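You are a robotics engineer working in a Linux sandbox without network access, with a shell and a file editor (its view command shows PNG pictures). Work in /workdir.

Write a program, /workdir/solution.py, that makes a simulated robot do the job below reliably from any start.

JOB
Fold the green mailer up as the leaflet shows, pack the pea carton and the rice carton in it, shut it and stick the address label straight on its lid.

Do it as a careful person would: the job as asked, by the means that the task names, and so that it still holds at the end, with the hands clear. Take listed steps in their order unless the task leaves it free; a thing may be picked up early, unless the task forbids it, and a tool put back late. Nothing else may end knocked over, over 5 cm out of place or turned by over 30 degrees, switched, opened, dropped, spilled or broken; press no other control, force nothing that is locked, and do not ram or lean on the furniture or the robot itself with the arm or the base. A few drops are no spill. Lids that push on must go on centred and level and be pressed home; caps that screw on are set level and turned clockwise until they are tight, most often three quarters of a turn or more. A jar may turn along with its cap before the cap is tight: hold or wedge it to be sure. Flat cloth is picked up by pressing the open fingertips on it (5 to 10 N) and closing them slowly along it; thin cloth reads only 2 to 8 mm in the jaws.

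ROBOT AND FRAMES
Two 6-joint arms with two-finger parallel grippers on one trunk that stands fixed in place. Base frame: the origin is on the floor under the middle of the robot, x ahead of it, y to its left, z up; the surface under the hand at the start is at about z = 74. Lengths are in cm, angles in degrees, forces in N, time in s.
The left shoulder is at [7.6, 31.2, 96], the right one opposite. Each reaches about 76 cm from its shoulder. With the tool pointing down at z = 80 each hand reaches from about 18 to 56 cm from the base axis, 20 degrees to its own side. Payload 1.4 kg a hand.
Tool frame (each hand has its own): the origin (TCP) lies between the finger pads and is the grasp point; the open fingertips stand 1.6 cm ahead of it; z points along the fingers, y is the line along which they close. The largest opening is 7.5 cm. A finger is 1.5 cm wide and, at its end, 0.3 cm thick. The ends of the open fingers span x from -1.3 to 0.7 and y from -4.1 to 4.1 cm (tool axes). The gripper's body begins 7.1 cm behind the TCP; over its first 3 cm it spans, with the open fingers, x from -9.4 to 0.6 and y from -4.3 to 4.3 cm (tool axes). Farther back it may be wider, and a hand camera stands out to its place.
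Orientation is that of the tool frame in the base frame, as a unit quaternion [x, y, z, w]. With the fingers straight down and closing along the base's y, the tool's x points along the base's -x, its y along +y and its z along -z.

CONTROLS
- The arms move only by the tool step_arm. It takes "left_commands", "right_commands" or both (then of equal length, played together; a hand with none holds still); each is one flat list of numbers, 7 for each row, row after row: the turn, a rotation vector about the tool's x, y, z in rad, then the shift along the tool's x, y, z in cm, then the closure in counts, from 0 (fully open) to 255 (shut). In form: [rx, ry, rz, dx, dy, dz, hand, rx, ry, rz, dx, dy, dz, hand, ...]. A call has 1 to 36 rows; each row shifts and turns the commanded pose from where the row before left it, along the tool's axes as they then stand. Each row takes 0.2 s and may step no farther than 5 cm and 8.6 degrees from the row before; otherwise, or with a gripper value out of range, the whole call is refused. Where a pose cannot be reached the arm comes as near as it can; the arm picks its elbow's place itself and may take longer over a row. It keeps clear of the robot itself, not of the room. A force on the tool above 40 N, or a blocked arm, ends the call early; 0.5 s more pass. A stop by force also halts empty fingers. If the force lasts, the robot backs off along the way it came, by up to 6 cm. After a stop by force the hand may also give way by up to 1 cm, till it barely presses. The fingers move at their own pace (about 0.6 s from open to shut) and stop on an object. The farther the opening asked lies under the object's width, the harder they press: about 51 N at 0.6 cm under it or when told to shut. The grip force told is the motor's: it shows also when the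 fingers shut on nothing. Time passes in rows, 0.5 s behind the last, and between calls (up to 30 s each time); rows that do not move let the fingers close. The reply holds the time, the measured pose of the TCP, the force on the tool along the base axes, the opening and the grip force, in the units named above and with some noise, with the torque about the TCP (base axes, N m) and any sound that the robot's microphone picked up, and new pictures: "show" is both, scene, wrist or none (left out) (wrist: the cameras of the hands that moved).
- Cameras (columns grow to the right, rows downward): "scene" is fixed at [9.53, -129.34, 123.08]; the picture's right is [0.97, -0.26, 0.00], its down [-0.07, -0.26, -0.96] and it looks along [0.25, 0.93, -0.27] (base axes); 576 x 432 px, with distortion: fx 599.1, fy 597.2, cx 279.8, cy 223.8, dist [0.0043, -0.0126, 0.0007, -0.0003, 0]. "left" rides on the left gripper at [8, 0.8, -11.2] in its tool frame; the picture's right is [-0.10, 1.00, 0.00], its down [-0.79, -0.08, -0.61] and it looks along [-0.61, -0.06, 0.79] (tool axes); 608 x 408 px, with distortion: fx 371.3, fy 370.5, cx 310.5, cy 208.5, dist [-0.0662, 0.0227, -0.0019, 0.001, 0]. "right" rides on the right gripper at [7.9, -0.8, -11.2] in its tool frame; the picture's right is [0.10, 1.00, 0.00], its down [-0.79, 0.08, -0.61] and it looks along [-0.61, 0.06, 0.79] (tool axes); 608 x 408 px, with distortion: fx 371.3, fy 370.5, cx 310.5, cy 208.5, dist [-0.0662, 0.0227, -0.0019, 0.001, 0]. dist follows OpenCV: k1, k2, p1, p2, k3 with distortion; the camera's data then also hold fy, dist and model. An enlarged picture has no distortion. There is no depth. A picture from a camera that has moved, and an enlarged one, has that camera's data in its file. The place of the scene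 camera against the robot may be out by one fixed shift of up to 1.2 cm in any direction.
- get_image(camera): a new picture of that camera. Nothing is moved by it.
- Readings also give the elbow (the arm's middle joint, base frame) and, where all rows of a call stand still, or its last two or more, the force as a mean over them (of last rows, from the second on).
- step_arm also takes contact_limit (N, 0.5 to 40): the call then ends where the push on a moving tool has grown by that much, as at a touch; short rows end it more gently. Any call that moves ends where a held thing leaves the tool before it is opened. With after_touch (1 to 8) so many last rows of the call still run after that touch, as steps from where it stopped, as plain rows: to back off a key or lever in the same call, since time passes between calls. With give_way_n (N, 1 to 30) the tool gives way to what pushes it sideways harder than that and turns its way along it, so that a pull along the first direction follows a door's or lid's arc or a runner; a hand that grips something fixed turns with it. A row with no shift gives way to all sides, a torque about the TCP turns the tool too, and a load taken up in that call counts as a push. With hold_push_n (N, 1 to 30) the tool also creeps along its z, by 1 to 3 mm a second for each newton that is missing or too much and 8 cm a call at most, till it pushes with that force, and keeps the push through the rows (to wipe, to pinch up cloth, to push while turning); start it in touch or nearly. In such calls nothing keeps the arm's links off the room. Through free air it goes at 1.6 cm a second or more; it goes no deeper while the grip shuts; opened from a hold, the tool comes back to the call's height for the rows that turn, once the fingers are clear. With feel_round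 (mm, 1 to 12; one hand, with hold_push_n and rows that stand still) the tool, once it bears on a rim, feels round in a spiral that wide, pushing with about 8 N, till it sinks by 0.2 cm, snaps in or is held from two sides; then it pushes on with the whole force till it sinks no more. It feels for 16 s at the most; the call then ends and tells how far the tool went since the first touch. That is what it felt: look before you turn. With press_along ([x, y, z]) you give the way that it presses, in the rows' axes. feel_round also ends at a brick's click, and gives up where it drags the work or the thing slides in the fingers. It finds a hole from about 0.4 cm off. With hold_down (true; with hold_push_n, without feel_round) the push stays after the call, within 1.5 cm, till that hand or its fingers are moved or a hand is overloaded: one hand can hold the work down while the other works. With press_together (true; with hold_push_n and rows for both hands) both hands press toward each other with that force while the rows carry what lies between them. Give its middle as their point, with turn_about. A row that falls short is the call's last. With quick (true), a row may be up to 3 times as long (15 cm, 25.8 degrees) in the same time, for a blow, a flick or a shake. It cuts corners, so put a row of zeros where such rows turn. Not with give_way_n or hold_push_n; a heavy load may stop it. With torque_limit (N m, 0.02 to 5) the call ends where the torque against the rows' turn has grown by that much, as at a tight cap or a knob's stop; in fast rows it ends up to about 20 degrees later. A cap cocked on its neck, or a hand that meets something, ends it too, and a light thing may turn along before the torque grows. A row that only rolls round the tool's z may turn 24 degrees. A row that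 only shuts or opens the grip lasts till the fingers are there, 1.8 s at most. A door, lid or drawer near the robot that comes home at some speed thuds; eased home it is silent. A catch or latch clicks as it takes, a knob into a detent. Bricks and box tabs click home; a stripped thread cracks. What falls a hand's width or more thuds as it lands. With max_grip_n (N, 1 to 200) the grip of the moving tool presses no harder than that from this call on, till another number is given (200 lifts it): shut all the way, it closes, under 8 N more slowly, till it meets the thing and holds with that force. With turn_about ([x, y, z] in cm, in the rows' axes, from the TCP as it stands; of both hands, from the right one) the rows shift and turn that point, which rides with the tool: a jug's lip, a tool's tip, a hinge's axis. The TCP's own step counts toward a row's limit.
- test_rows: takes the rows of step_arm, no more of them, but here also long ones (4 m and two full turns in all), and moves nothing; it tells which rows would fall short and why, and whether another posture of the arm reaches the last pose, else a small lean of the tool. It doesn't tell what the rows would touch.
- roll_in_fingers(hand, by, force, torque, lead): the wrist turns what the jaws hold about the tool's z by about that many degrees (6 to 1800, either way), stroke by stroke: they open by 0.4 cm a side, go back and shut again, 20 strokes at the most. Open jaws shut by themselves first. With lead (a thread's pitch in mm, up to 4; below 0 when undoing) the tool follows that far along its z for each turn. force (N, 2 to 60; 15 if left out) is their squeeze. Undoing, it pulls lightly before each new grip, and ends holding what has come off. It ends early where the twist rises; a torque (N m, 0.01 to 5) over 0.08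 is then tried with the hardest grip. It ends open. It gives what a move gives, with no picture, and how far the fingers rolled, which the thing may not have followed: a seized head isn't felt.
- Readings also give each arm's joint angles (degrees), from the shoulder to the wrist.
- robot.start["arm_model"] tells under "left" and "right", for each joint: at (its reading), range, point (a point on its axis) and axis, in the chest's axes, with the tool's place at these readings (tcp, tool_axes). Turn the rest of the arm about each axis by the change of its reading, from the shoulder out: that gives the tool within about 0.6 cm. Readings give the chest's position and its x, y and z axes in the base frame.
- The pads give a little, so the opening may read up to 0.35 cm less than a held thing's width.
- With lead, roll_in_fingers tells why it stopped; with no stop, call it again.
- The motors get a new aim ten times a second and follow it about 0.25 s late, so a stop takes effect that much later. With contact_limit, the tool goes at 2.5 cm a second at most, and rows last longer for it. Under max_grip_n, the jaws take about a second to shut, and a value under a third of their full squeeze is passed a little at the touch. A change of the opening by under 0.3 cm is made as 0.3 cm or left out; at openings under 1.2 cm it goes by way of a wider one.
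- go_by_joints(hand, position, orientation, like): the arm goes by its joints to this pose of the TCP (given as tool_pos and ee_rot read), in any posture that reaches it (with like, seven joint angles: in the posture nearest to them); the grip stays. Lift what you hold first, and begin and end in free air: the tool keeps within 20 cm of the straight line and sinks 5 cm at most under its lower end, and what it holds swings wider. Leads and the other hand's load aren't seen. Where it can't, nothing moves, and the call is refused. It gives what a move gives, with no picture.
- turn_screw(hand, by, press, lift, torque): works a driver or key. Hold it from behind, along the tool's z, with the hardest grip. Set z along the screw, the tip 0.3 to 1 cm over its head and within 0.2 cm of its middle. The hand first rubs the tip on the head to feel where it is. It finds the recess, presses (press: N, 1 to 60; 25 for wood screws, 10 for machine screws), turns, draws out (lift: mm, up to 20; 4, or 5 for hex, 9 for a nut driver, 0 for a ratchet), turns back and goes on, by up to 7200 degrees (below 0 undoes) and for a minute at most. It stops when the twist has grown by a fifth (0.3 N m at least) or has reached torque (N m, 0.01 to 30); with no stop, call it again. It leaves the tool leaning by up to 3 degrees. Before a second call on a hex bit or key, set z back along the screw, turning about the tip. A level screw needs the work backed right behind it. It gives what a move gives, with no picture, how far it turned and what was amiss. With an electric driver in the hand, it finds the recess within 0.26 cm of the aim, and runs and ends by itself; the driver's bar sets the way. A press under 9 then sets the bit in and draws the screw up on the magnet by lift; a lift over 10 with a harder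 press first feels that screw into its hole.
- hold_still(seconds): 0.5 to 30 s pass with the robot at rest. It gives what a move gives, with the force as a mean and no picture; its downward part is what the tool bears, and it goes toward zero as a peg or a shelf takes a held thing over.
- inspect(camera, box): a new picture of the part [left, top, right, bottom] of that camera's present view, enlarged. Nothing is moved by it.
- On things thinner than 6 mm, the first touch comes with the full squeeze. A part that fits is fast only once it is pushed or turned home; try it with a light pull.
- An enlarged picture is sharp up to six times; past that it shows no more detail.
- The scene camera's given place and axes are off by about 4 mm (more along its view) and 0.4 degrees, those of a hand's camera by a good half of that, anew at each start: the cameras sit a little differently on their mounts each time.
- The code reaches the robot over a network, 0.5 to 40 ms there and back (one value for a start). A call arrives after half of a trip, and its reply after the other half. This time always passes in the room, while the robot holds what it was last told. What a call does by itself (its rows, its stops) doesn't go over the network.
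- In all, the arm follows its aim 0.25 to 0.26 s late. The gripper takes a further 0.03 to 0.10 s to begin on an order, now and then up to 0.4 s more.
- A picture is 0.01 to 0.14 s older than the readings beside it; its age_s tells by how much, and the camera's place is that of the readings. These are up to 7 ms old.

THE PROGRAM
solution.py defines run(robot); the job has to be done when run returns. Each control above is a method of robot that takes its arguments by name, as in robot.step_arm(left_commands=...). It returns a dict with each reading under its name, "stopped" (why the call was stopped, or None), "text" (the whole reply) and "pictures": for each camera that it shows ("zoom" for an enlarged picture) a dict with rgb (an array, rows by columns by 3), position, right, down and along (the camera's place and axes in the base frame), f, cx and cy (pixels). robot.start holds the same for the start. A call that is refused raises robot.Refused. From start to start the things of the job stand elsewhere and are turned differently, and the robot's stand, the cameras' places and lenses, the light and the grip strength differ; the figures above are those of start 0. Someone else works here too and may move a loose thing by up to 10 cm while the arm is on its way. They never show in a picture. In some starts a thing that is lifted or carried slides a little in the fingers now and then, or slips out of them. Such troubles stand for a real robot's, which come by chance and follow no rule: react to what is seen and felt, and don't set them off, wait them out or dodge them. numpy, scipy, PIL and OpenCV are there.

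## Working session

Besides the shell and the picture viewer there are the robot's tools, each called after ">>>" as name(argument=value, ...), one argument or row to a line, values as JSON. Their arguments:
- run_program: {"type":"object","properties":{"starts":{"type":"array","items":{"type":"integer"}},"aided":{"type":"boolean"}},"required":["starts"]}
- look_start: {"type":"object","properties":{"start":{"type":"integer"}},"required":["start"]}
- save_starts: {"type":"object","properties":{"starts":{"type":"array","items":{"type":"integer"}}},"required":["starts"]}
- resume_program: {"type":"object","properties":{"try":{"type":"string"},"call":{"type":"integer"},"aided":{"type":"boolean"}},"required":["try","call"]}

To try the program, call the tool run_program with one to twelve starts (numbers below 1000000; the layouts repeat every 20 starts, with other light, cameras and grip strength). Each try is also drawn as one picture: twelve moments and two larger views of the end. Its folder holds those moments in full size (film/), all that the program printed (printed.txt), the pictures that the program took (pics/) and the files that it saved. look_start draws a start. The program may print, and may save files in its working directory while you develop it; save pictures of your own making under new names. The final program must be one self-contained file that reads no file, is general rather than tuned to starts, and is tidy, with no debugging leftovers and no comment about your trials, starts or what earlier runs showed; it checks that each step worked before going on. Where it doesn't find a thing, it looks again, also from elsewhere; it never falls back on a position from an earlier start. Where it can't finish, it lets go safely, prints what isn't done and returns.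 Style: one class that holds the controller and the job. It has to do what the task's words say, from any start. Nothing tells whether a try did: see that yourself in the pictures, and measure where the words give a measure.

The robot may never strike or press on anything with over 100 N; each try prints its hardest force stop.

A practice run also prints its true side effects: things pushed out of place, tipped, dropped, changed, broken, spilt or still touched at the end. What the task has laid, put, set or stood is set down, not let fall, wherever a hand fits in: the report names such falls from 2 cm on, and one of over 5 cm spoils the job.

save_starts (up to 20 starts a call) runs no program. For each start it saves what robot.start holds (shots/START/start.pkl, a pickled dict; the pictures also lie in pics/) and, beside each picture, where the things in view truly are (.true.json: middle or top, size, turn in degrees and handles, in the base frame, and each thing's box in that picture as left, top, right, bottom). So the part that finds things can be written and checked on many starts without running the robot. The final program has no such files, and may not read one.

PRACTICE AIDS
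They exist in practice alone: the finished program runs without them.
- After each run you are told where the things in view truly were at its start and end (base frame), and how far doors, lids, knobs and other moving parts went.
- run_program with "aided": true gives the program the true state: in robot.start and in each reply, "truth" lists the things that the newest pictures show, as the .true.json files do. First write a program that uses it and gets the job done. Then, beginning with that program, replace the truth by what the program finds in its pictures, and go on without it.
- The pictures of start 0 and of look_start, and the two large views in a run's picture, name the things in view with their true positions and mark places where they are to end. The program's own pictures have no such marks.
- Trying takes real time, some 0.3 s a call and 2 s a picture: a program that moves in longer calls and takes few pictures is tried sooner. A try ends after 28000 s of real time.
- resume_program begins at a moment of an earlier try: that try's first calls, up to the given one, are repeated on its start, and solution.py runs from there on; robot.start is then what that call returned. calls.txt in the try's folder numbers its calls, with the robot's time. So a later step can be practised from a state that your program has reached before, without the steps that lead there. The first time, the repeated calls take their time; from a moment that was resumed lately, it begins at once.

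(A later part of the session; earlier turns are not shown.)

View /tmp/a.jpg

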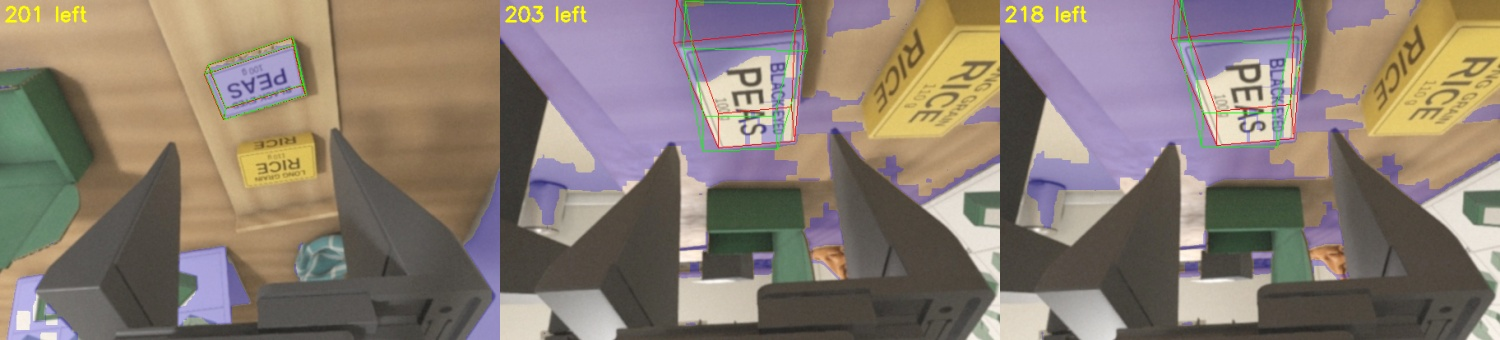

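```bash
cd /workdir; wc -l src/*.py; cat src/a_head.py src/b_ctrl.py
```

```text
  182 src/a_head.py
  257 src/b_ctrl.py
  351 src/c_vis.py
  414 src/d_fold.py
  324 src/e_pack.py
    2 src/z_run.py
 1530 total
"""Fold the green mailer up, pack the two cartons in it, shut it and stick the label on its lid.

Lengths are in cm, angles in degrees and forces in N. Most moves are given in the mailer's frame:
the origin lies on the table under the middle of its base, u points to the lid and v to the left.
They are written for the right hand and are mirrored for the left one.
"""
import re

import cv2
import numpy as np
from scipy.spatial.transform import Rotation

HANDS = ('left', 'right')
TABLE = 74.0
MIRROR = np.diag([1.0, -1.0, 1.0])

# The six joints: stiffness in N m/rad, the friction and the sag that a command has to lead by,
# and the most that they may turn in a row without making the arm ring.
JOINTS = [0, 1, 3, 4, 5, 6]
STIFFNESS = np.array([70, 75, 80, 11, 11, 10.0])
FRICTION = np.radians([0.21, 0.6, 0.5, 0.32, 0.38, 0.32])
SAG = np.radians([0, 0.05, -0.22, 0, 0, 0])
PACE = np.radians([8, 8, 9, 13, 13, 15])

# The calibration: for each arm six joint zeros, its camera's mount and the tool's shift in the home
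# posture; then the scene camera's pose. These are their spreads before anything is seen.
HOME = np.radians([0, 28, 82, 70, 90, 0])
SLOT = {'left': 0, 'right': 15, 'scene': 30}
SPREAD = np.array(2 * [0.6, 0.7, 0.8, 3, 1.8, 3, 0.2, 0.2, 0.2, 0.25, 0.25, 0.25, 0.15, 0.15, 0.15]
                  + [0.8, 0.8, 0.8, 0.4, 0.4, 0.4])

CARD_COLOUR = np.array([79.0, 117.0, 89.0])
CARTON = (9.5, 5.4, 2.8)
BOARD = (32.0, 17.0)
FEEDER_TOP = 8.4
LID_TOP = 5.6


def vec(*values):
    return np.array(values, float)


def sind(angle):
    return np.sin(np.radians(angle))


def cosd(angle):
    return np.cos(np.radians(angle))


def turn(axis, angle):
    """Matrix of a turn about a unit axis."""
    x, y, z = axis
    cross = np.array([[0, -z, y], [z, 0, -x], [-y, x, 0]], float)
    return np.eye(3) + sind(angle) * cross + (1 - cosd(angle)) * cross @ cross


def rx(angle):
    return turn((1, 0, 0), angle)


def ry(angle):
    return turn((0, 1, 0), angle)


def rz(angle):
    return turn((0, 0, 1), angle)


def spin(degrees):
    """Matrix of a rotation vector in degrees."""
    size = np.linalg.norm(degrees)
    return turn(degrees / size, size) if size > 1e-9 else np.eye(3)


def rotvec(matrix):
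    """Rotation vector of a matrix, in radians."""
    sine = vec(matrix[2, 1] - matrix[1, 2], matrix[0, 2] - matrix[2, 0], matrix[1, 0] - matrix[0, 1]) / 2
    size = np.linalg.norm(sine)
    if size < 1e-4:
        return Rotation.from_matrix(matrix).as_rotvec()
    return sine * np.arctan2(size, (np.trace(matrix) - 1) / 2) / size


def lean(forward=0.0, inward=0.0, yaw=0.0):
    """A hand that points down, turned by yaw (0: it closes along v), then tilted in and forward."""
    return ry(-forward) @ rx(inward) @ rz(yaw) @ np.diag([-1.0, 1.0, -1.0])


def via(point, axes, width=0.0, finger=0, rows=1, force=(0, 0, 0), tip=1.6):
    """A waypoint for the middle of the fingertips, or for the pad of the finger at tool y = +-1."""
    return dict(point=vec(*point), axes=axes, width=width, rows=rows, force=vec(*force),
                offset=vec(0, finger * width / 2, tip))


def face(outline):
    """The corners of a flat outline, points along its rim and the rim's direction at each."""
    corners = np.array([(u, v, 0) for u, v in outline], float)
    if np.cross(corners, np.roll(corners, -1, 0)).sum() < 0:
        corners = corners[::-1]
    points, along = [], []
    for a, b in zip(corners, np.roll(corners, -1, 0)):
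        length = np.linalg.norm(b - a)
        count = max(1, round(length / 0.7))
        points += [a + (b - a) * (i + 0.5) / count for i in range(count)]
        along += [(b - a) / length] * count
    return corners, np.array(points), np.array(along)


def rectangle(u0, u1, v0, v1):
    return [(u0, v0), (u1, v0), (u1, v1), (u0, v1)]


def blank():
    """The mailer's panels, lying flat: name -> (parent, point on the crease, its axis, face)."""
    def both_halves(half):
        return face(half + [(u, -v) for u, v in half[::-1]])

    panels = {
        'base': (None, vec(6.15, 0, 0), (0, 1, 0), face(rectangle(-6.15, 6.15, -10.3, 10.3))),
        'front': ('base', vec(-6.15, 0, 0), (0, 1, 0),
                  both_halves([(-10.45, 0.4), (-10.8, 0.9), (-11.48, 1.15), (-11.48, 10), (-6.15, 10)])),
        'back': ('base', vec(6.15, 0, 0), (0, -1, 0), face(rectangle(6.15, 11.5, -10, 10))),
        'lid': ('back', vec(11.5, 0, 0), (0, -1, 0), face(rectangle(11.5, 23.5, -9.3, 9.3))),
        'flap': ('lid', vec(23.5, 0, 0), (0, -1, 0),
                 both_halves([(28.15, 6.65), (27.42, 8.2), (26.1, 8.75), (23.5, 8.78)]))}
    ear = [(6.45, 10), (11.26, 10), (11.05, 13.3), (9.7, 15.78), (6.5, 15.79)]
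    wing = [(11.82, 9.3), (22.8, 9.3), (21.26, 13.6), (16.76, 13.6), (14.15, 12.27), (12.36, 10.73)]
    for side, sign in (('left ', 1), ('right ', -1)):
        for name, parent, crease, outline in (
                ('back ear', 'back', 10, ear),
                ('front ear', 'front', 10, [(-u, v) for u, v in ear]),
                ('wall', 'base', 10.3, rectangle(-6.2, 6.2, 10.3, 15.7)),
                ('top', side + 'wall', 15.7, rectangle(-5.87, 5.87, 15.7, 16.3)),
                ('inner', side + 'top', 16.3, [(-5.86, 16.3), (5.86, 16.3), (5.58, 21.5), (-5.58, 21.5)]),
                ('wing', 'lid', 9.3, wing)):
            panels[side + name] = (parent, vec(0, sign * crease, 0), (sign, 0, 0),
                                   face([(u, sign * v) for u, v in outline]))
    return panels


PANELS = blank()
CARTON_FACES = [(axes, offset, face(rectangle(-a / 2, a / 2, -b / 2, b / 2))) for axes, offset, a, b in (
    (np.eye(3), vec(0, 0, CARTON[2] / 2), CARTON[0], CARTON[1]),
    (rx(90), vec(0, CARTON[1] / 2, 0), CARTON[0], CARTON[2]),
    (rx(90), vec(0, -CARTON[1] / 2, 0), CARTON[0], CARTON[2]),
    (ry(90), vec(CARTON[0] / 2, 0, 0), CARTON[2], CARTON[1]),
    (ry(90), vec(-CARTON[0] / 2, 0, 0), CARTON[2], CARTON[1]))]
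CONTENTS_FACE = face(rectangle(-5.2, 5.4, -7.8, 7.8))
# The label's origin is the middle of the line where its loose end bends.
LABEL_FACE = face(rectangle(0, 6.15, -5, 5))
LABEL_END = face(rectangle(-3.05, 0, -5, 5))

# Where a hand waits: with its camera over the mailer, or out of the other hand's way.
PARK = via((-3, -19, 19), lean(8, 5, 80), 7.5)
ASIDE = via((-4, -25, 17), lean(10, 16, 75), 7.5)


class MailerJob:
    """The controller of both arms, the vision and the steps of the job."""

    def __init__(self, robot):
        self.robot = robot
        self.reading = robot.start
        self.chain = {hand: self.read_chain(hand) for hand in HANDS}
        self.calibration = np.zeros(len(SPREAD))
        self.covariance = np.diag(SPREAD ** 2)
        self.gain = {camera: np.ones(3) for camera in SLOT}
        self.scene = robot.start['pictures']['scene']
        self.mailer = dict(x=42.0, y=0.0, z=0.15, yaw=0.0)
        self.loose = {}
        self.found = {}
        self.edge = None
        self.carrying = None
        self.heard = ''
        self.work, self.other = 'right', 'left'
        self.set_frame(self.mailer)
        self.aim, self.sent, self.joints, self.lead, self.friction, self.last = {}, {}, {}, {}, {}, {}
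        self.unsure = set()
        for hand in HANDS:
            self.restart(hand)

    # ------------------------------------------------------------------ kinematics

    def read_chain(self, hand):
        model, chest = self.robot.start['arm_model'][hand], vec(*self.robot.start['chest position'])
        axes = np.array(model['axis'], float)[JOINTS]
        return dict(at=np.radians(model['at'])[JOINTS], range=np.radians(model['range'])[JOINTS],
                    points=np.array(model['point'])[JOINTS] + chest, tcp=chest + model['tcp'],
                    axes=axes / np.linalg.norm(axes, axis=1)[:, None],
                    tool=Rotation.from_matrix(np.array(model['tool_axes']).T).as_matrix())

    def forward(self, hand, joints):
        """The tool's place and axes, and a point and the axis of each joint."""
        chain = self.chain[hand]
        turned, shift, points, axes = np.eye(3), np.zeros(3), [], []
        for point, axis, angle in zip(chain['points'], chain['axes'], np.degrees(joints - chain['at'])):
            points.append(turned @ point + shift)
            axes.append(turned @ axis)
            step = turn(axis, angle)
            shift = shift + turned @ (point - step @ point)
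            turned = turned @ step
        return turned @ chain['tcp'] + shift, turned @ chain['tool'], np.array(points), np.array(axes)

    def inverse(self, hand, place, tool, joints, lead=0.0):
        """Joints that come nearest to a pose, and how far short they fall in cm and in degrees."""
        limits = self.chain[hand]['range'] + (self.zeros(hand) - lead)[:, None]
        low = limits[:, 0] + np.radians([3, 3, 15, 2.5, 3, 3])
        high = limits[:, 1] - np.radians([3, 3, 3, 2.5, 3, 3])
        joints, place = np.clip(joints, low, high), place - self.shift(hand)
        for _ in range(30):
            at, axes, points, joint_axes = self.forward(hand, joints)
            error = np.r_[place - at, 6 * rotvec(tool @ axes.T)]
            jacobian = np.vstack([np.cross(joint_axes, at - points).T, 6 * joint_axes.T])
            damping = (0.2 + 12 * min(np.linalg.norm(error), 1)) * np.eye(6)
            for _ in range(2):
                step = np.linalg.solve(jacobian.T @ jacobian + damping, jacobian.T @ error)
                blocked = ((joints <= low) & (step < 0)) | ((joints >= high) & (step > 0))
                if not blocked.any():
                    break
                jacobian[:, blocked] = 0
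            size = np.abs(step).max()
            joints = np.clip(joints + step * 0.3 / max(size, 0.3), low, high)
            if size < 2e-3:
                break
        return joints, np.linalg.norm(error[:3]), np.degrees(np.linalg.norm(error[3:]) / 6)

    def shortfall(self, hand, waypoint):
        """How badly the arm misses a waypoint, and the joints that it would take."""
        goal = self.in_base(hand, waypoint)
        way = goal['place'] - self.chain[hand]['points'][0]
        joints = np.r_[np.arctan2(way[1], way[0]) * self.chain[hand]['axes'][0][2], HOME[1:]]
        for _ in range(4):
            joints, cm, degrees = self.inverse(hand, goal['place'], goal['axes'], joints)
        return cm + degrees / 3, joints

    def zeros(self, hand):
        return np.radians(self.calibration[SLOT[hand]:SLOT[hand] + 6])

    def shift(self, hand):
        """What has to be added to the tool's place that the true joints give."""
        drift = self.forward(hand, HOME + self.zeros(hand))[0] - self.forward(hand, HOME)[0]
        return self.calibration[SLOT[hand] + 12:SLOT[hand] + 15] - drift

    def slopes(self, hand, joints):
        """How the tool shifts, in cm, and turns for a degree at each joint."""
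        tcp, _, points, axes = self.forward(hand, joints + self.zeros(hand))
        return np.vstack([np.radians(np.cross(axes, tcp - points)).T, axes.T])

    def read_joints(self, hand):
        return np.radians(self.reading[hand + '_joint angles'])[JOINTS]

    def read_pose(self, hand):
        return vec(*self.reading[hand + '_tool_pos']), Rotation.from_quat(self.reading[hand + '_ee_rot']).as_matrix()

    def pose(self, hand):
        """Where the tool truly is: its reading, corrected by the calibration."""
        place, axes = self.read_pose(hand)
        read = self.forward(hand, self.read_joints(hand))
        true = self.forward(hand, self.read_joints(hand) + self.zeros(hand))
        return place + true[0] - read[0] + self.shift(hand), true[1] @ read[1].T @ axes

    # ------------------------------------------------------------------ motion

    def set_frame(self, thing, z=0.0):
        self.origin, self.axes = vec(thing['x'], thing['y'], TABLE + z), rz(thing['yaw'])

    def use(self, hand):
        self.work, self.other = hand, HANDS[hand == 'left']

    def in_base(self, hand, waypoint):
        if 'place' in waypoint:
            return waypoint
        side = MIRROR if hand == 'left' else np.eye(3)
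        axes, offset = self.axes @ side @ waypoint['axes'] @ side, side @ waypoint['offset']
        return dict(waypoint, axes=axes, offset=offset, force=self.axes @ side @ waypoint['force'],
                    place=self.origin + self.axes @ side @ waypoint['point'] - axes @ offset)

    def local(self, hand, point):
        """A point of the base frame in the terms of this hand's waypoints."""
        return (MIRROR if hand == 'left' else np.eye(3)) @ self.axes.T @ (point - self.origin)

    def tip(self, hand=None):
        """Where the point of the hand is that its last waypoint was given for."""
        hand = hand or self.work
        place, axes = self.pose(hand)
        return self.local(hand, place + axes @ self.aim[hand]['offset'])

    def width(self, hand=None):
        return self.reading[(hand or self.work) + '_width']

    def restart(self, hand, sent=None):
        """Plan on from where the hand stands."""
        place, axes = self.pose(hand)
        before = self.aim.get(hand, dict(width=self.width(hand), offset=vec(0, 0, 1.6)))
        self.aim[hand] = dict(before, place=place, axes=axes, force=np.zeros(3), rows=1)
        self.sent[hand] = sent or self.read_pose(hand)
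        self.joints[hand] = self.last[hand] = self.read_joints(hand) + self.zeros(hand)
        self.lead[hand], self.friction[hand] = np.zeros(6), np.zeros(6)
        self.unsure.add(hand)

    def command(self, hand, goal):
        """The pose to ask for so that the soft arm comes to the goal and pushes with its force."""
        joints = self.inverse(hand, goal['place'], goal['axes'], self.joints[hand], self.lead[hand])[0]
        place, axes, points, joint_axes = self.forward(hand, joints)
        levers = np.cross(joint_axes, place + axes @ goal['offset'] - points)
        spring = levers @ goal['force'] / 100 / STIFFNESS
        spring /= max(1, np.linalg.norm(spring @ levers) / 8.5, np.linalg.norm(spring @ joint_axes) / 0.26)
        self.friction[hand] = np.clip(self.friction[hand] + (joints + spring - self.last[hand]) / 0.007, -1, 1)
        self.joints[hand], self.last[hand] = joints, joints + spring
        self.lead[hand] = spring + self.friction[hand] * FRICTION + SAG
        return self.forward(hand, joints + self.lead[hand] - self.zeros(hand))[:2]

    def plan(self, ways):
        """Rows for each hand, the pose that each row asks for and the waypoint that it leads to."""
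        rows, poses, leads_to = {hand: [] for hand in ways}, {hand: [] for hand in ways}, []
        for index in range(max(len(way) for way in ways.values())):
            count, legs = 1, {}
            for hand, way in ways.items():
                start, end = self.aim[hand], way[min(index, len(way) - 1)]
                twist = np.degrees(rotvec(start['axes'].T @ end['axes']))
                legs[hand], self.aim[hand] = (start, end, twist), end
                shift = end['place'] - start['place']
                lands = (end['place'] + end['axes'] @ end['offset'])[2] < TABLE + 1.3
                count = int(np.ceil(max(count, end['rows'] if index < len(way) else 1, np.linalg.norm(twist) / 7,
                                        np.linalg.norm(shift) / 3, -shift[2] * lands / 0.7,
                                        np.linalg.norm(end['force'] - start['force']) / 5)))
            for part in np.arange(1, count + 1) / count:
                steps, before = {}, dict(self.last)
                for hand, (start, end, twist) in legs.items():
                    goal = {key: start[key] + part * (end[key] - start[key])
                            for key in ('place', 'width', 'offset', 'force')}
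                    place, axes = self.command(hand, dict(goal, axes=start['axes'] @ spin(part * twist)))
                    steps[hand] = (place - self.sent[hand][0], rotvec(self.sent[hand][1].T @ axes),
                                   round(255 * (1 - np.clip(goal['width'], 0, 7.5) / 7.5)))
                split = 1 + int(max(max(np.linalg.norm(shift) / 4.8, np.linalg.norm(twist) / 0.145,
                                        (np.abs(self.last[hand] - before[hand]) / PACE).max())
                                    for hand, (shift, twist, _) in steps.items()))
                leads_to += [index] * split
                for hand, (shift, twist, closure) in steps.items():
                    for _ in range(split):
                        place, axes = self.sent[hand]
                        rows[hand].append([*twist / split, *axes.T @ shift / split, closure])
                        self.sent[hand] = place + shift / split, axes @ spin(np.degrees(twist / split))
                        poses[hand].append(self.sent[hand])
        return rows, poses, leads_to

    def move(self, work=(), other=(), grip=None, resumed=0, **named):
        """Take the hands through their waypoints together.

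        After a jolt a hand that holds the work presses again, a little less, and the move goes on more
        slowly. Raises RuntimeError where that doesn't help.
        """
        named = {**named, **{hand: way for hand, way in ((self.work, work), (self.other, other)) if way}}
        ways = {hand: [self.in_base(hand, point) for point in way] for hand, way in named.items()}
        rows, poses, leads_to = self.plan(ways)
        for first in range(0, len(leads_to), 36):
            order = {hand + '_commands': np.ravel(rows[hand][first:first + 36]).tolist() for hand in ways}
            self.reading = self.robot.step_arm(show='none', **order, **({'max_grip_n': grip} if grip else {}))
            self.heard += self.reading['text']
            stopped = self.reading['stopped']
            short = re.search(r'out of reach.*?row (\d+)', self.reading['text'])
            if not stopped and not short:
                continue
            holding = {hand: self.aim[hand] for hand in HANDS if hand not in ways}
            row = short if not stopped else re.search(r'row (\d+)', stopped)
            row = min(first + (int(row.group(1)) - 1 if row else 0), len(leads_to) - 1)
            for hand in ways:
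                self.restart(hand, None if stopped else poses[hand][row])
                self.aim[hand]['width'] = 7.5 * (1 - rows[hand][row][6] / 255)
            for hand in holding if stopped else ():
                self.restart(hand)
            if resumed > 2 or stopped and ('blocked' in stopped or 'left the tool' in stopped and self.carrying):
                raise RuntimeError(stopped or 'a pose is out of reach')
            for hand, aim in holding.items():
                if stopped and aim['force'].any():
                    self.move(resumed=resumed + 1, **{hand: [dict(aim, rows=5, force=0.85 * aim['force'])]})
            index = leads_to[row] + (not stopped)
            if index <= leads_to[-1]:
                rest = {hand: way[min(index, len(way) - 1):] for hand, way in ways.items()}
                self.move(grip=grip, resumed=resumed + 1,
                          **{hand: [dict(way[0], rows=way[0]['rows'] + 2)] + way[1:] for hand, way in rest.items()})
            return

    def both(self, way):
        self.move(left=way, right=way)

    def wait(self, seconds):
        self.reading = self.robot.hold_still(seconds=seconds)

    def resync(self):
        """In free air, give each hand whose commanded pose is in doubt an absolute one."""
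        for hand in sorted(self.unsure):
            place, axes = self.read_pose(hand)
            place = place + vec(0, 0, 0.5)
            try:
                self.reading = self.robot.go_by_joints(
                    hand=hand, position=place.tolist(), like=list(self.reading[hand + '_joint angles']),
                    orientation=Rotation.from_matrix(axes).as_quat().tolist())
            except self.robot.Refused:
                continue
            self.restart(hand, (place, axes))
            self.unsure.discard(hand)

    def rise(self, hand, height=14.0, back=0.0, width=None):
        """Waypoints that take the push off a hand, draw it back along its fingers and lift it."""
        place, axes = self.pose(hand)
        here = dict(self.aim[hand], place=place, axes=axes, force=np.zeros(3), rows=3)
        here['width'] = here['width'] if width is None else width
        place = place - back * axes[:, 2] + vec(0, 0, 1.5)
        high = vec(place[0], place[1], max(place[2], TABLE + height))
        return [here, dict(here, place=place, rows=2), dict(here, place=high, rows=1)]

    def park(self):
        """Take both hands up beside the mailer, from where their cameras see it."""
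        x, y, yaw = (self.mailer[key] for key in ('x', 'y', 'yaw'))
        self.set_frame(dict(x=np.clip(x, 36, 44), y=np.clip(y, -12, 12), yaw=np.clip(yaw, -8, 8)))
        self.both([PARK])
        self.resync()
        self.set_frame(self.mailer)

    def retreat(self):
        """Let go of whatever is pinched and get clear of the work."""
        for _ in range(2):
            try:
                self.move(grip=200, **{hand: self.rise(hand, 19, 4, min(7.5, self.width(hand) + 1.5))
                                       for hand in HANDS})
                self.carrying = None
                return self.park()
            except (RuntimeError, self.robot.Refused):
                for hand in HANDS:
                    self.restart(hand)

    def press(self, hand, point, axes, force, above=9.0):
        """Come down on a point with shut fingers and keep pushing on it."""
        point = vec(*point)
        self.move(**{hand: [via(point + (0, 0, above), axes), via(point + (0, 0, 2), axes)]})
        self.move(**{hand: [via(point, axes, rows=3), via(point, axes, rows=5, force=(0, 0, -force))]})
```

```bash
cd /workdir; cat src/c_vis.py
```

```text
    # ------------------------------------------------------------------ vision

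    def view(self, camera, picture=None):
        """A picture, undistorted and white-balanced on the card, with its calibrated camera."""
        if picture is None and camera == 'scene':
            picture = self.zoom(self.origin + self.axes @ vec(5, 0, 5), 31)
        elif picture is None:
            picture = self.robot.get_image(camera=camera)['pictures'][camera]
        lens = np.array([[picture['f'], 0, picture['cx']],
                         [0, picture.get('fy', picture['f']), picture['cy']], [0, 0, 1]], float)
        rgb = picture['rgb']
        if np.any(picture.get('dist', 0)):
            rgb = cv2.undistort(rgb, lens, vec(*picture['dist']))
        rgb = cv2.GaussianBlur(rgb.astype(np.float32), (0, 0), 0.9) + 4
        card = (rgb[..., 1] > 1.2 * rgb[..., 0]) & (rgb[..., 1] > 1.1 * rgb[..., 2])
        if card.sum() > 4000:
            gain = CARD_COLOUR / np.median(rgb[card], axis=0)
            self.gain[camera] = gain / gain.mean()
        red, green, blue = np.moveaxis(rgb * self.gain[camera].astype(np.float32), -1, 0)
        warmth, light = (red - blue) / (red + blue), (red + green + blue) / 3
        wood = warmth > 0.18
        view = dict(camera=camera, lens=lens, warmth=warmth, greenness=(green - red) / (green + red),
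                    blueness=(blue - green) / (blue + green), maps={},
                    light=light / np.median(light[wood] if wood.sum() > 4000 else light))
        return dict(view, **self.camera_pose(camera, picture))

    def zoom(self, point, radius):
        """An enlarged picture of the scene camera's view round a point."""
        scene, way = self.scene, point - self.scene['position']
        scale = scene['f'] / max(way @ scene['along'], 30)
        height, width = scene['rgb'].shape[:2]
        half = vec(1, height / width) * min(radius * scale, width / 2)
        middle = vec(scene['cx'], scene['cy']) + scale * vec(way @ scene['right'], way @ scene['down'])
        middle = np.clip(middle, half, vec(width, height) - half)
        box = [int(value) for value in (*(middle - half), *(middle + half))]
        return self.robot.inspect(camera='scene', box=box)['pictures']['zoom']

    def camera_pose(self, camera, picture):
        """The camera's true pose, and how a shift and a turn of it depend on the calibration."""
        place = vec(*picture['position'])
        axes = Rotation.from_matrix(np.array([picture['right'], picture['down'], picture['along']]).T).as_matrix()
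        slot, jacobian = SLOT[camera], np.zeros((6, len(SPREAD)))
        if camera == 'scene':
            error = self.calibration[slot:slot + 6]
            jacobian[:, slot:slot + 6] = np.eye(6)
            place = place + error[:3]
            return dict(place=place, axes=spin(error[3:]) @ axes, pivot=place, jacobian=jacobian,
                        noise=np.repeat([0.05, 0.02], 3))
        (read_place, read_axes), (tcp, tool) = self.read_pose(camera), self.pose(camera)
        mount = self.calibration[slot + 6:slot + 12]
        place = tcp + tool @ (read_axes.T @ (place - read_place) + mount[:3])
        jacobian[:, slot:slot + 6] = self.slopes(camera, self.read_joints(camera))
        jacobian[:3, slot:slot + 6] -= self.slopes(camera, HOME)[:3]
        jacobian[:3, slot + 12:slot + 15] = np.eye(3)
        jacobian[:3, slot + 6:slot + 9] = jacobian[3:, slot + 9:slot + 12] = tool
        jacobian[:3, slot + 9:slot + 12] = np.radians(np.cross(tool.T, tcp - place)).T
        return dict(place=place, axes=tool @ spin(mount[3:]) @ read_axes.T @ axes, pivot=tcp, jacobian=jacobian,
                    noise=np.repeat([0.1, 0.25], 3))

    @staticmethod
    def colours(view, kind):
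        """Maps of a view: above 0 on the thing's colour; and 1 on it, -1 beside it, 0 where it may be hidden."""
        if kind not in view['maps']:
            warmth, light, greenness = view['warmth'], view['light'], view['greenness']
            if kind == 'mailer':
                inside = np.minimum(greenness - 0.04, -2 * view['blueness'] - 0.04)
            elif kind == 'rice':
                inside = np.minimum(warmth - 0.35, greenness + 0.14)
            elif kind == 'pea':
                inside = np.min([0.155 - warmth, warmth - 0.02, (light - 0.8) / 4, 0.05 - greenness], axis=0)
            else:
                inside = np.minimum(0.09 - warmth, (light - 1.1) / 6)
            if kind != 'mailer':
                inside = cv2.morphologyEx(cv2.medianBlur(inside, 3), cv2.MORPH_CLOSE, np.ones((13, 13), np.uint8))
            clear = (warmth > 0.165) | (light > 0.95) | (kind == 'label')
            if kind != 'mailer':
                clear |= greenness > 0.1
            view['maps'][kind] = inside, np.where(inside > 0, 1, -1.0 * clear).astype(np.float32)
        return view['maps'][kind]

    @staticmethod
    def project(view, points, error=np.zeros(6)):
        """Pixels of points, for the camera shifted and turned about its pivot by error."""
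        turned = spin(error[3:])
        place = view['pivot'] + error[:3] + turned @ (view['place'] - view['pivot'])
        seen = (points - place) @ (turned @ view['axes'] @ view['lens'].T)
        return np.clip(seen[..., :2] / np.maximum(seen[..., 2:], 1e-3), -3000, 3000)

    @staticmethod
    def sample(image, pixels, outside=0.0):
        pixels = pixels.astype(np.float32)
        return cv2.remap(image, pixels[..., 0], pixels[..., 1], cv2.INTER_LINEAR,
                         borderMode=cv2.BORDER_CONSTANT, borderValue=outside)

    @staticmethod
    def faces(kind, state):
        """The flat faces of a thing as (axes, origin, face)."""
        axes = rz(state['yaw']) @ ry(state.get('pitch', 0)) @ rx(state.get('roll', 0))
        origin = vec(state['x'], state['y'], TABLE + state['z'])
        if kind == 'label':
            return [(axes, origin, LABEL_FACE), (axes @ ry(state.get('bend', 0)), origin, LABEL_END)]
        if kind != 'mailer':
            return [(axes @ turned, origin + axes @ offset, flat) for turned, offset, flat in CARTON_FACES]
        placed = {None: (axes, origin)}
        for name, (parent, point, axis, _) in PANELS.items():
            axes, origin = placed[parent]
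            folded = turn(axis, state.get(name, 0))
            placed[name] = axes @ folded, origin + axes @ (point - folded @ point)
        return [(*placed[name], panel[3]) for name, panel in PANELS.items()]

    def silhouette(self, view, faces, error=np.zeros(6)):
        mask = np.zeros(view['light'].shape, np.uint8)
        for axes, origin, (corners, _, _) in faces:
            pixels = self.project(view, corners @ axes.T + origin, error)
            cv2.fillPoly(mask, [(8 * pixels).astype(np.int32)], 1, shift=3)
        return mask

    def cover(self, views, kind, state):
        """Areas in cm2 of the thing's outline in the views that have its colour, and that clearly have not."""
        faces, areas = self.faces(kind, state), np.zeros(2)
        middle = vec(self.mailer['x'], self.mailer['y'], TABLE) if kind == 'mailer' else faces[0][1]
        for view in views:
            evidence = self.colours(view, kind)[1][self.silhouette(view, faces) > 0]
            scale = np.linalg.norm(middle - view['place']) / view['lens'][0, 0]
            areas += scale ** 2 * vec((evidence > 0).sum(), (evidence < 0).sum())
        return areas

    def locate(self, views, state, span, swing):
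        """Try the mailer at all places within span and all turns within swing; give the best."""
        faces, centre = self.faces('mailer', state), vec(state['x'], state['y'], 0)
        points = np.vstack([(0.8 * flat[1] + 0.2 * flat[0].mean(0)) @ axes.T + origin for axes, origin, flat in faces])
        points = points[::1 + len(points) // 160] - centre
        steps = np.arange(-span, span + 0.1, 1.5)
        shifts = np.array([(x, y, 0) for x in steps for y in steps])
        best = []
        for angle in np.arange(-swing, swing + 0.1, 6):
            tried = (points @ rz(angle).T + centre)[None] + shifts[:, None]
            score = -0.003 * np.linalg.norm(shifts, axis=1)
            for view in views:
                score += self.sample(self.colours(view, 'mailer')[1], self.project(view, tried)).mean(1)
            x, y, _ = centre + shifts[score.argmax()]
            best.append(dict(state, x=x, y=y, yaw=state['yaw'] + angle))
        return max(best, key=lambda tried: self.cover(views, 'mailer', tried) @ (1, -1))

    def patches(self, view, kind, z):
        """Small patches of a carton's or the label's colour on the table, as states; the largest first."""
        xs = np.arange(self.edge + 2, self.edge + 42, 0.25)
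        ys = np.arange(-70, -12, 0.25) if kind == 'label' else np.arange(5, 68, 0.25)
        grid = np.stack([*np.meshgrid(xs, ys), np.full((len(ys), len(xs)), TABLE + z + 0.7 * (kind != 'label'))], -1)
        evidence = self.sample(self.colours(view, kind)[1], self.project(view, grid))
        solid = cv2.morphologyEx(np.uint8(evidence > 0), cv2.MORPH_OPEN, np.ones((5, 5)))
        count, parts = cv2.connectedComponents(solid)
        patches = []
        for part in (np.uint8(parts == index) for index in range(1, count)):
            ring = evidence[cv2.dilate(part, np.ones((13, 13))) > cv2.dilate(part, np.ones((5, 5)))]
            if 8 < part.sum() / 16 < 130 and part.sum() == part[1:-1, 1:-1].sum() and (ring < 0).mean() > 0.4:
                centre, size, yaw = cv2.minAreaRect(np.float32(grid[part > 0][:, :2]))
                yaw = (yaw + 45) % 90 - 45 if kind == 'label' else yaw + 90 * (size[1] > size[0])
                x, y, _ = vec(*centre, 0) - rz(yaw) @ vec(1.55 * (kind == 'label'), 0, 0)
                patches.append((int(part.sum()), dict(x=x, y=y, z=z, yaw=yaw)))
        return [state for _, state in sorted(patches, key=lambda patch: -patch[0])]

    def edge_offsets(self, view, kind, faces, error, reach):
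        """For each rim point on the outline: how far out, in cm, the picture shows the thing's edge."""
        sides = [np.sign((view['place'] - origin) @ axes[:, 2]) for axes, origin, _ in faces]
        skin = 0.15 * (kind == 'mailer')

        def rim(placed):
            return np.vstack([flat[1] @ axes.T + origin + skin * side * axes[:, 2]
                              for (axes, origin, flat), side in zip(placed, sides)])

        points = rim(faces)
        pixels = self.project(view, points, error)
        along = np.vstack([side * flat[2] @ axes.T for (axes, _, flat), side in zip(faces, sides)])
        along = self.project(view, points + 0.05 * along, error) - pixels
        normals = along[:, ::-1] * (-1, 1) / (np.linalg.norm(along, axis=1, keepdims=True) + 1e-9)
        scale = view['lens'][0, 0] / np.linalg.norm(points - view['place'], axis=1)

        def outward(image, distances, outside=0.0):
            return self.sample(image, pixels[:, None] + normals[:, None] * distances[..., None], outside)

        mask = self.silhouette(view, faces, error).astype(np.float32)
        on_outline = (outward(mask, 1.5 + scale[:, None] * vec(0.15, 0.45), 1.0) < 0.3).all(1)
        inside, evidence = self.colours(view, kind)
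        distances = np.maximum(reach * scale, 5)[:, None] * np.linspace(-1, 1, 41)
        margin = np.maximum(0.2 * scale, 2.5)[:, None]
        level = outward(inside, distances)
        edge = ((level[:, :-1] > 0) & (level[:, 1:] <= 0) & (outward(evidence, distances - margin)[:, :-1] > 0.9)
                & (outward(evidence, distances + margin)[:, 1:] < -0.9))
        each, nearest = np.arange(len(points)), np.where(edge, np.abs(distances[:, :-1]), 1e9).argmin(1)
        share = level[each, nearest] / (level[each, nearest] - level[each, nearest + 1] + 1e-9)
        offsets = (distances[each, nearest] + share * (distances[:, 1] - distances[:, 0])) / scale
        seen = on_outline & edge[each, nearest]

        def moved(placed, camera_error):
            return (((self.project(view, rim(placed), camera_error) - pixels) * normals).sum(1) / scale)[seen]

        return offsets[seen], moved

    def fit(self, views, kind, state, free, learn=False):
        """Fit the thing's outline to the views. free: the numbers of its state that may change -> their spread.

        Gives the new state, the spread that is left in those numbers and how many rim points agree.
        With learn, what the views tell about the cameras and the arms goes into the calibration.
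        """
        names, count = list(free), len(free)
        jacobian = np.vstack([view['jacobian'] for view in views])
        cameras = jacobian @ self.covariance @ jacobian.T + np.diag(np.hstack([view['noise'] for view in views]) ** 2)
        prior = np.diag(np.r_[1 / vec(*free.values()) ** 2, np.zeros(len(cameras))])
        prior[count:, count:] = np.linalg.inv(cameras)
        start = np.r_[[state.get(name, 0) for name in names], np.zeros(len(cameras))]
        values, nudge = start.copy(), 0.05
        for reach in (5, 5, 4, 3) * learn + (2.5, 2, 1.5, 1, 0.7, 0.5, 0.4, 0.4):
            state = dict(state, **dict(zip(names, values)))
            faces = self.faces(kind, state)
            nudged = [self.faces(kind, dict(state, **{name: state[name] + nudge})) for name in names]
            normal, gradient, agreeing = prior.copy(), prior @ (start - values), 0
            for index, view in enumerate(views):
                slot = slice(count + 6 * index, count + 6 * index + 6)
                offsets, moved = self.edge_offsets(view, kind, faces, values[slot], reach)
                slopes = np.zeros((len(values), len(offsets)))
                slopes[:count] = [moved(placed, values[slot]) / nudge for placed in nudged]
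                slopes[slot] = [moved(faces, values[slot] + nudge * unit) / nudge for unit in np.eye(6)]
                weights = 1 / (1 + (offsets / (0.3 * reach)) ** 2) / (0.1 + 0.3 * reach) ** 2
                normal += (slopes * weights) @ slopes.T
                gradient += slopes @ (weights * offsets)
                agreeing += (np.abs(offsets) < 0.2).sum()
            values = values + np.linalg.solve(normal, gradient)
        left = np.linalg.inv(normal)
        if learn and agreeing > 120:
            gain = self.covariance @ jacobian.T @ prior[count:, count:]
            self.calibration = self.calibration + gain @ values[count:]
            self.covariance = self.covariance - gain @ (cameras - left[count:, count:]) @ gain.T
        return dict(state, **dict(zip(names, values))), dict(zip(names, np.sqrt(np.diag(left)))), agreeing

    def see_mailer(self, views, angles, span=12, swing=30, learn=False):
        """Update the mailer's pose, and the creases in angles (name -> least and greatest angle)."""
        if self.mailer.get('left inner', 0) > 60:
            contents = [(rz(self.mailer['yaw']), vec(self.mailer['x'], self.mailer['y'], TABLE + z), CONTENTS_FACE)
                        for z in (0.3, 3.1, LID_TOP)]
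            for view in views:
                evidence = self.colours(view, 'mailer')[1]
                evidence[(self.silhouette(view, contents) > 0) & (evidence < 0)] = 0

        def score(state):
            return self.cover(views, 'mailer', state) @ (1, -1)

        guesses = [dict(self.mailer, base=0)]
        if 5 < self.mailer.get('back', 0) < 60:
            guesses.append(dict(self.mailer, base=self.mailer['back']))
        moved = max((self.locate(views, guess, span, swing) for guess in guesses), key=score)
        state = max(guesses, key=score)
        if np.hypot(moved['x'] - state['x'], moved['y'] - state['y']) > 2 or abs(moved['yaw'] - state['yaw']) > 7:
            state = max(state, moved, key=score)
        for name in 2 * list(angles):
            tried = np.r_[state.get(name, 0), np.arange(angles[name][0], angles[name][1] + 1, 10)]
            state[name] = max(tried, key=lambda angle: score(dict(state, **{name: angle}))
                              - 0.04 * abs(angle - self.mailer.get(name, 0)))
        free = dict(x=5, y=5, yaw=10, **dict.fromkeys([*angles, *['base', 'back'] * (state['base'] > 0)], 10))
        state, _, agreeing = self.fit(views, 'mailer', state, free, learn)
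        green, missing = self.cover(views, 'mailer', state)
        if agreeing <= 120 if learn else agreeing < 40 or missing > 0.4 * green:
            return False
        self.mailer = dict(state, yaw=(state['yaw'] + 180) % 360 - 180)
        self.set_frame(self.mailer)
        return True

    def look(self, **expected):
        """Park the hands and measure the mailer, with the creases that the present step may have changed.

        Where it isn't seen, look again from higher up. A blank that has rocked back is tipped down again.
        """
        self.mailer.update(expected)
        self.park()
        for higher in (None, via((-8, -16, 26), lean(0, 0, 20), 7.5), via((2, -22, 28), lean(10, 0, 60), 7.5), None):
            if higher:
                self.both([higher, dict(higher, rows=3)])
            if not self.see_mailer([self.view(camera) for camera in SLOT], self.loose, *((21, 60) if higher else ())):
                continue
            if self.mailer['base'] < 5:
                return
            pressing = lean(10, 20, 80)
            self.move(right=[via((1.5, -18.5, 9), pressing), via((1.5, -18.5, 0.3), pressing, rows=12),
                             via((1.5, -18.5, 0.3), pressing, rows=3, force=(0, 0, -3)),
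                             via((1.5, -18.5, 3), pressing, rows=4)])
            self.park()
        raise RuntimeError('the mailer is not to be seen')

    def glance(self):
        """Measure the mailer from where the hands are; keep its last pose if it is hidden."""
        self.see_mailer([self.view(self.work), self.view('scene')], {}, 3, 6)

    def see_thing(self, views, kind, guess, least=18):
        """A carton or the label near the guess, if at least so many points of its rim show; else None."""
        state, doubt, agreeing = self.fit(views, kind, guess, dict(x=3, y=3, yaw=15, z=0.1))
        coloured, missing = self.cover(views, kind, state)
        sure = agreeing >= least and max(doubt['x'], doubt['y']) < 0.5
        return state if sure and coloured > 25 and missing < 0.25 * coloured else None

    def look_down_at(self, hand, x, y, z):
        """A view from this hand of a place on the table. The arm keeps away from the table's ends."""
        choices = []
        for yaw in range(0, 91, 30):
            self.set_frame(dict(x=x, y=y, yaw=yaw if hand == 'left' else -yaw))
            for back in (4.5, 9, 15):
                point = self.in_base(hand, via((-back, 0, 19.5 + z), lean(1.2 * (back - 4.5)), 7.5))
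                miss, joints = self.shortfall(hand, point)
                choices.append((miss + 0.005 * yaw + 0.1 * back + max(0, 0.9 - joints[2]) * 3
                                + 0.3 * max(0, abs(point['place'][1]) - 42), point))
        point = min(choices, key=lambda choice: choice[0])[1]
        self.move(**{hand: [point, dict(point, rows=4)]})
        return self.view(hand)

    def find(self, kind):
        """Look for a carton or the label: where it was last seen, then all over its side of the table."""
        hand, side, z = ('right', -1, FEEDER_TOP) if kind == 'label' else ('left', 1, 0.9 + CARTON[2] / 2)
        places = [(self.edge + ahead, side * y) for ahead, y in ((15, 38), (27, 34), (7, 36), (18, 50), (20, 20))]
        places[:0] = [(self.found[name]['x'], self.found[name]['y']) for name in (kind, 'pea' * (kind == 'rice'))
                      if name in self.found]
        for x, y in places:
            for _ in range(2):
                view = self.look_down_at(hand, x, y, z)
                patches = self.patches(view, kind, z)
                for patch in patches:
                    state = self.see_thing([view], kind, patch, 28)
                    if state:
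                        self.found[kind] = state
                        return state
                if not patches:
                    break
                x, y = patches[0]['x'], np.clip(patches[0]['y'], -56, 52)
        raise RuntimeError(f'the {kind} is not to be seen')

    def find_table_edge(self, views):
        """The x of the table's front edge, where the warm wood ends."""
        xs = np.arange(12, 44, 0.25)
        grid = np.array([[(x, y, TABLE) for y in np.arange(-36, 37, 1.5)] for x in xs])
        steps = []
        for view in views:
            pixels = self.project(view, grid)
            warmth = self.sample(view['warmth'], pixels, np.nan)
            card = self.sample(view['greenness'], pixels) > 0
            gripper = (self.sample(view['light'], pixels) < 0.8) & (warmth < 0.15) & (pixels[..., 1] > 150)
            warmth[card | gripper] = np.nan
            steps.append(np.clip(warmth[6:] - warmth[:-6], -0.1, 0.1))
        steps = np.hstack(steps)
        score = np.nansum(steps, 1) / (np.isfinite(steps).sum(1) + 20)
        if score.max() < 0.025:
            return xs[0]
        return float(np.median(xs[3:-3][score > 0.8 * score.max()]))
```

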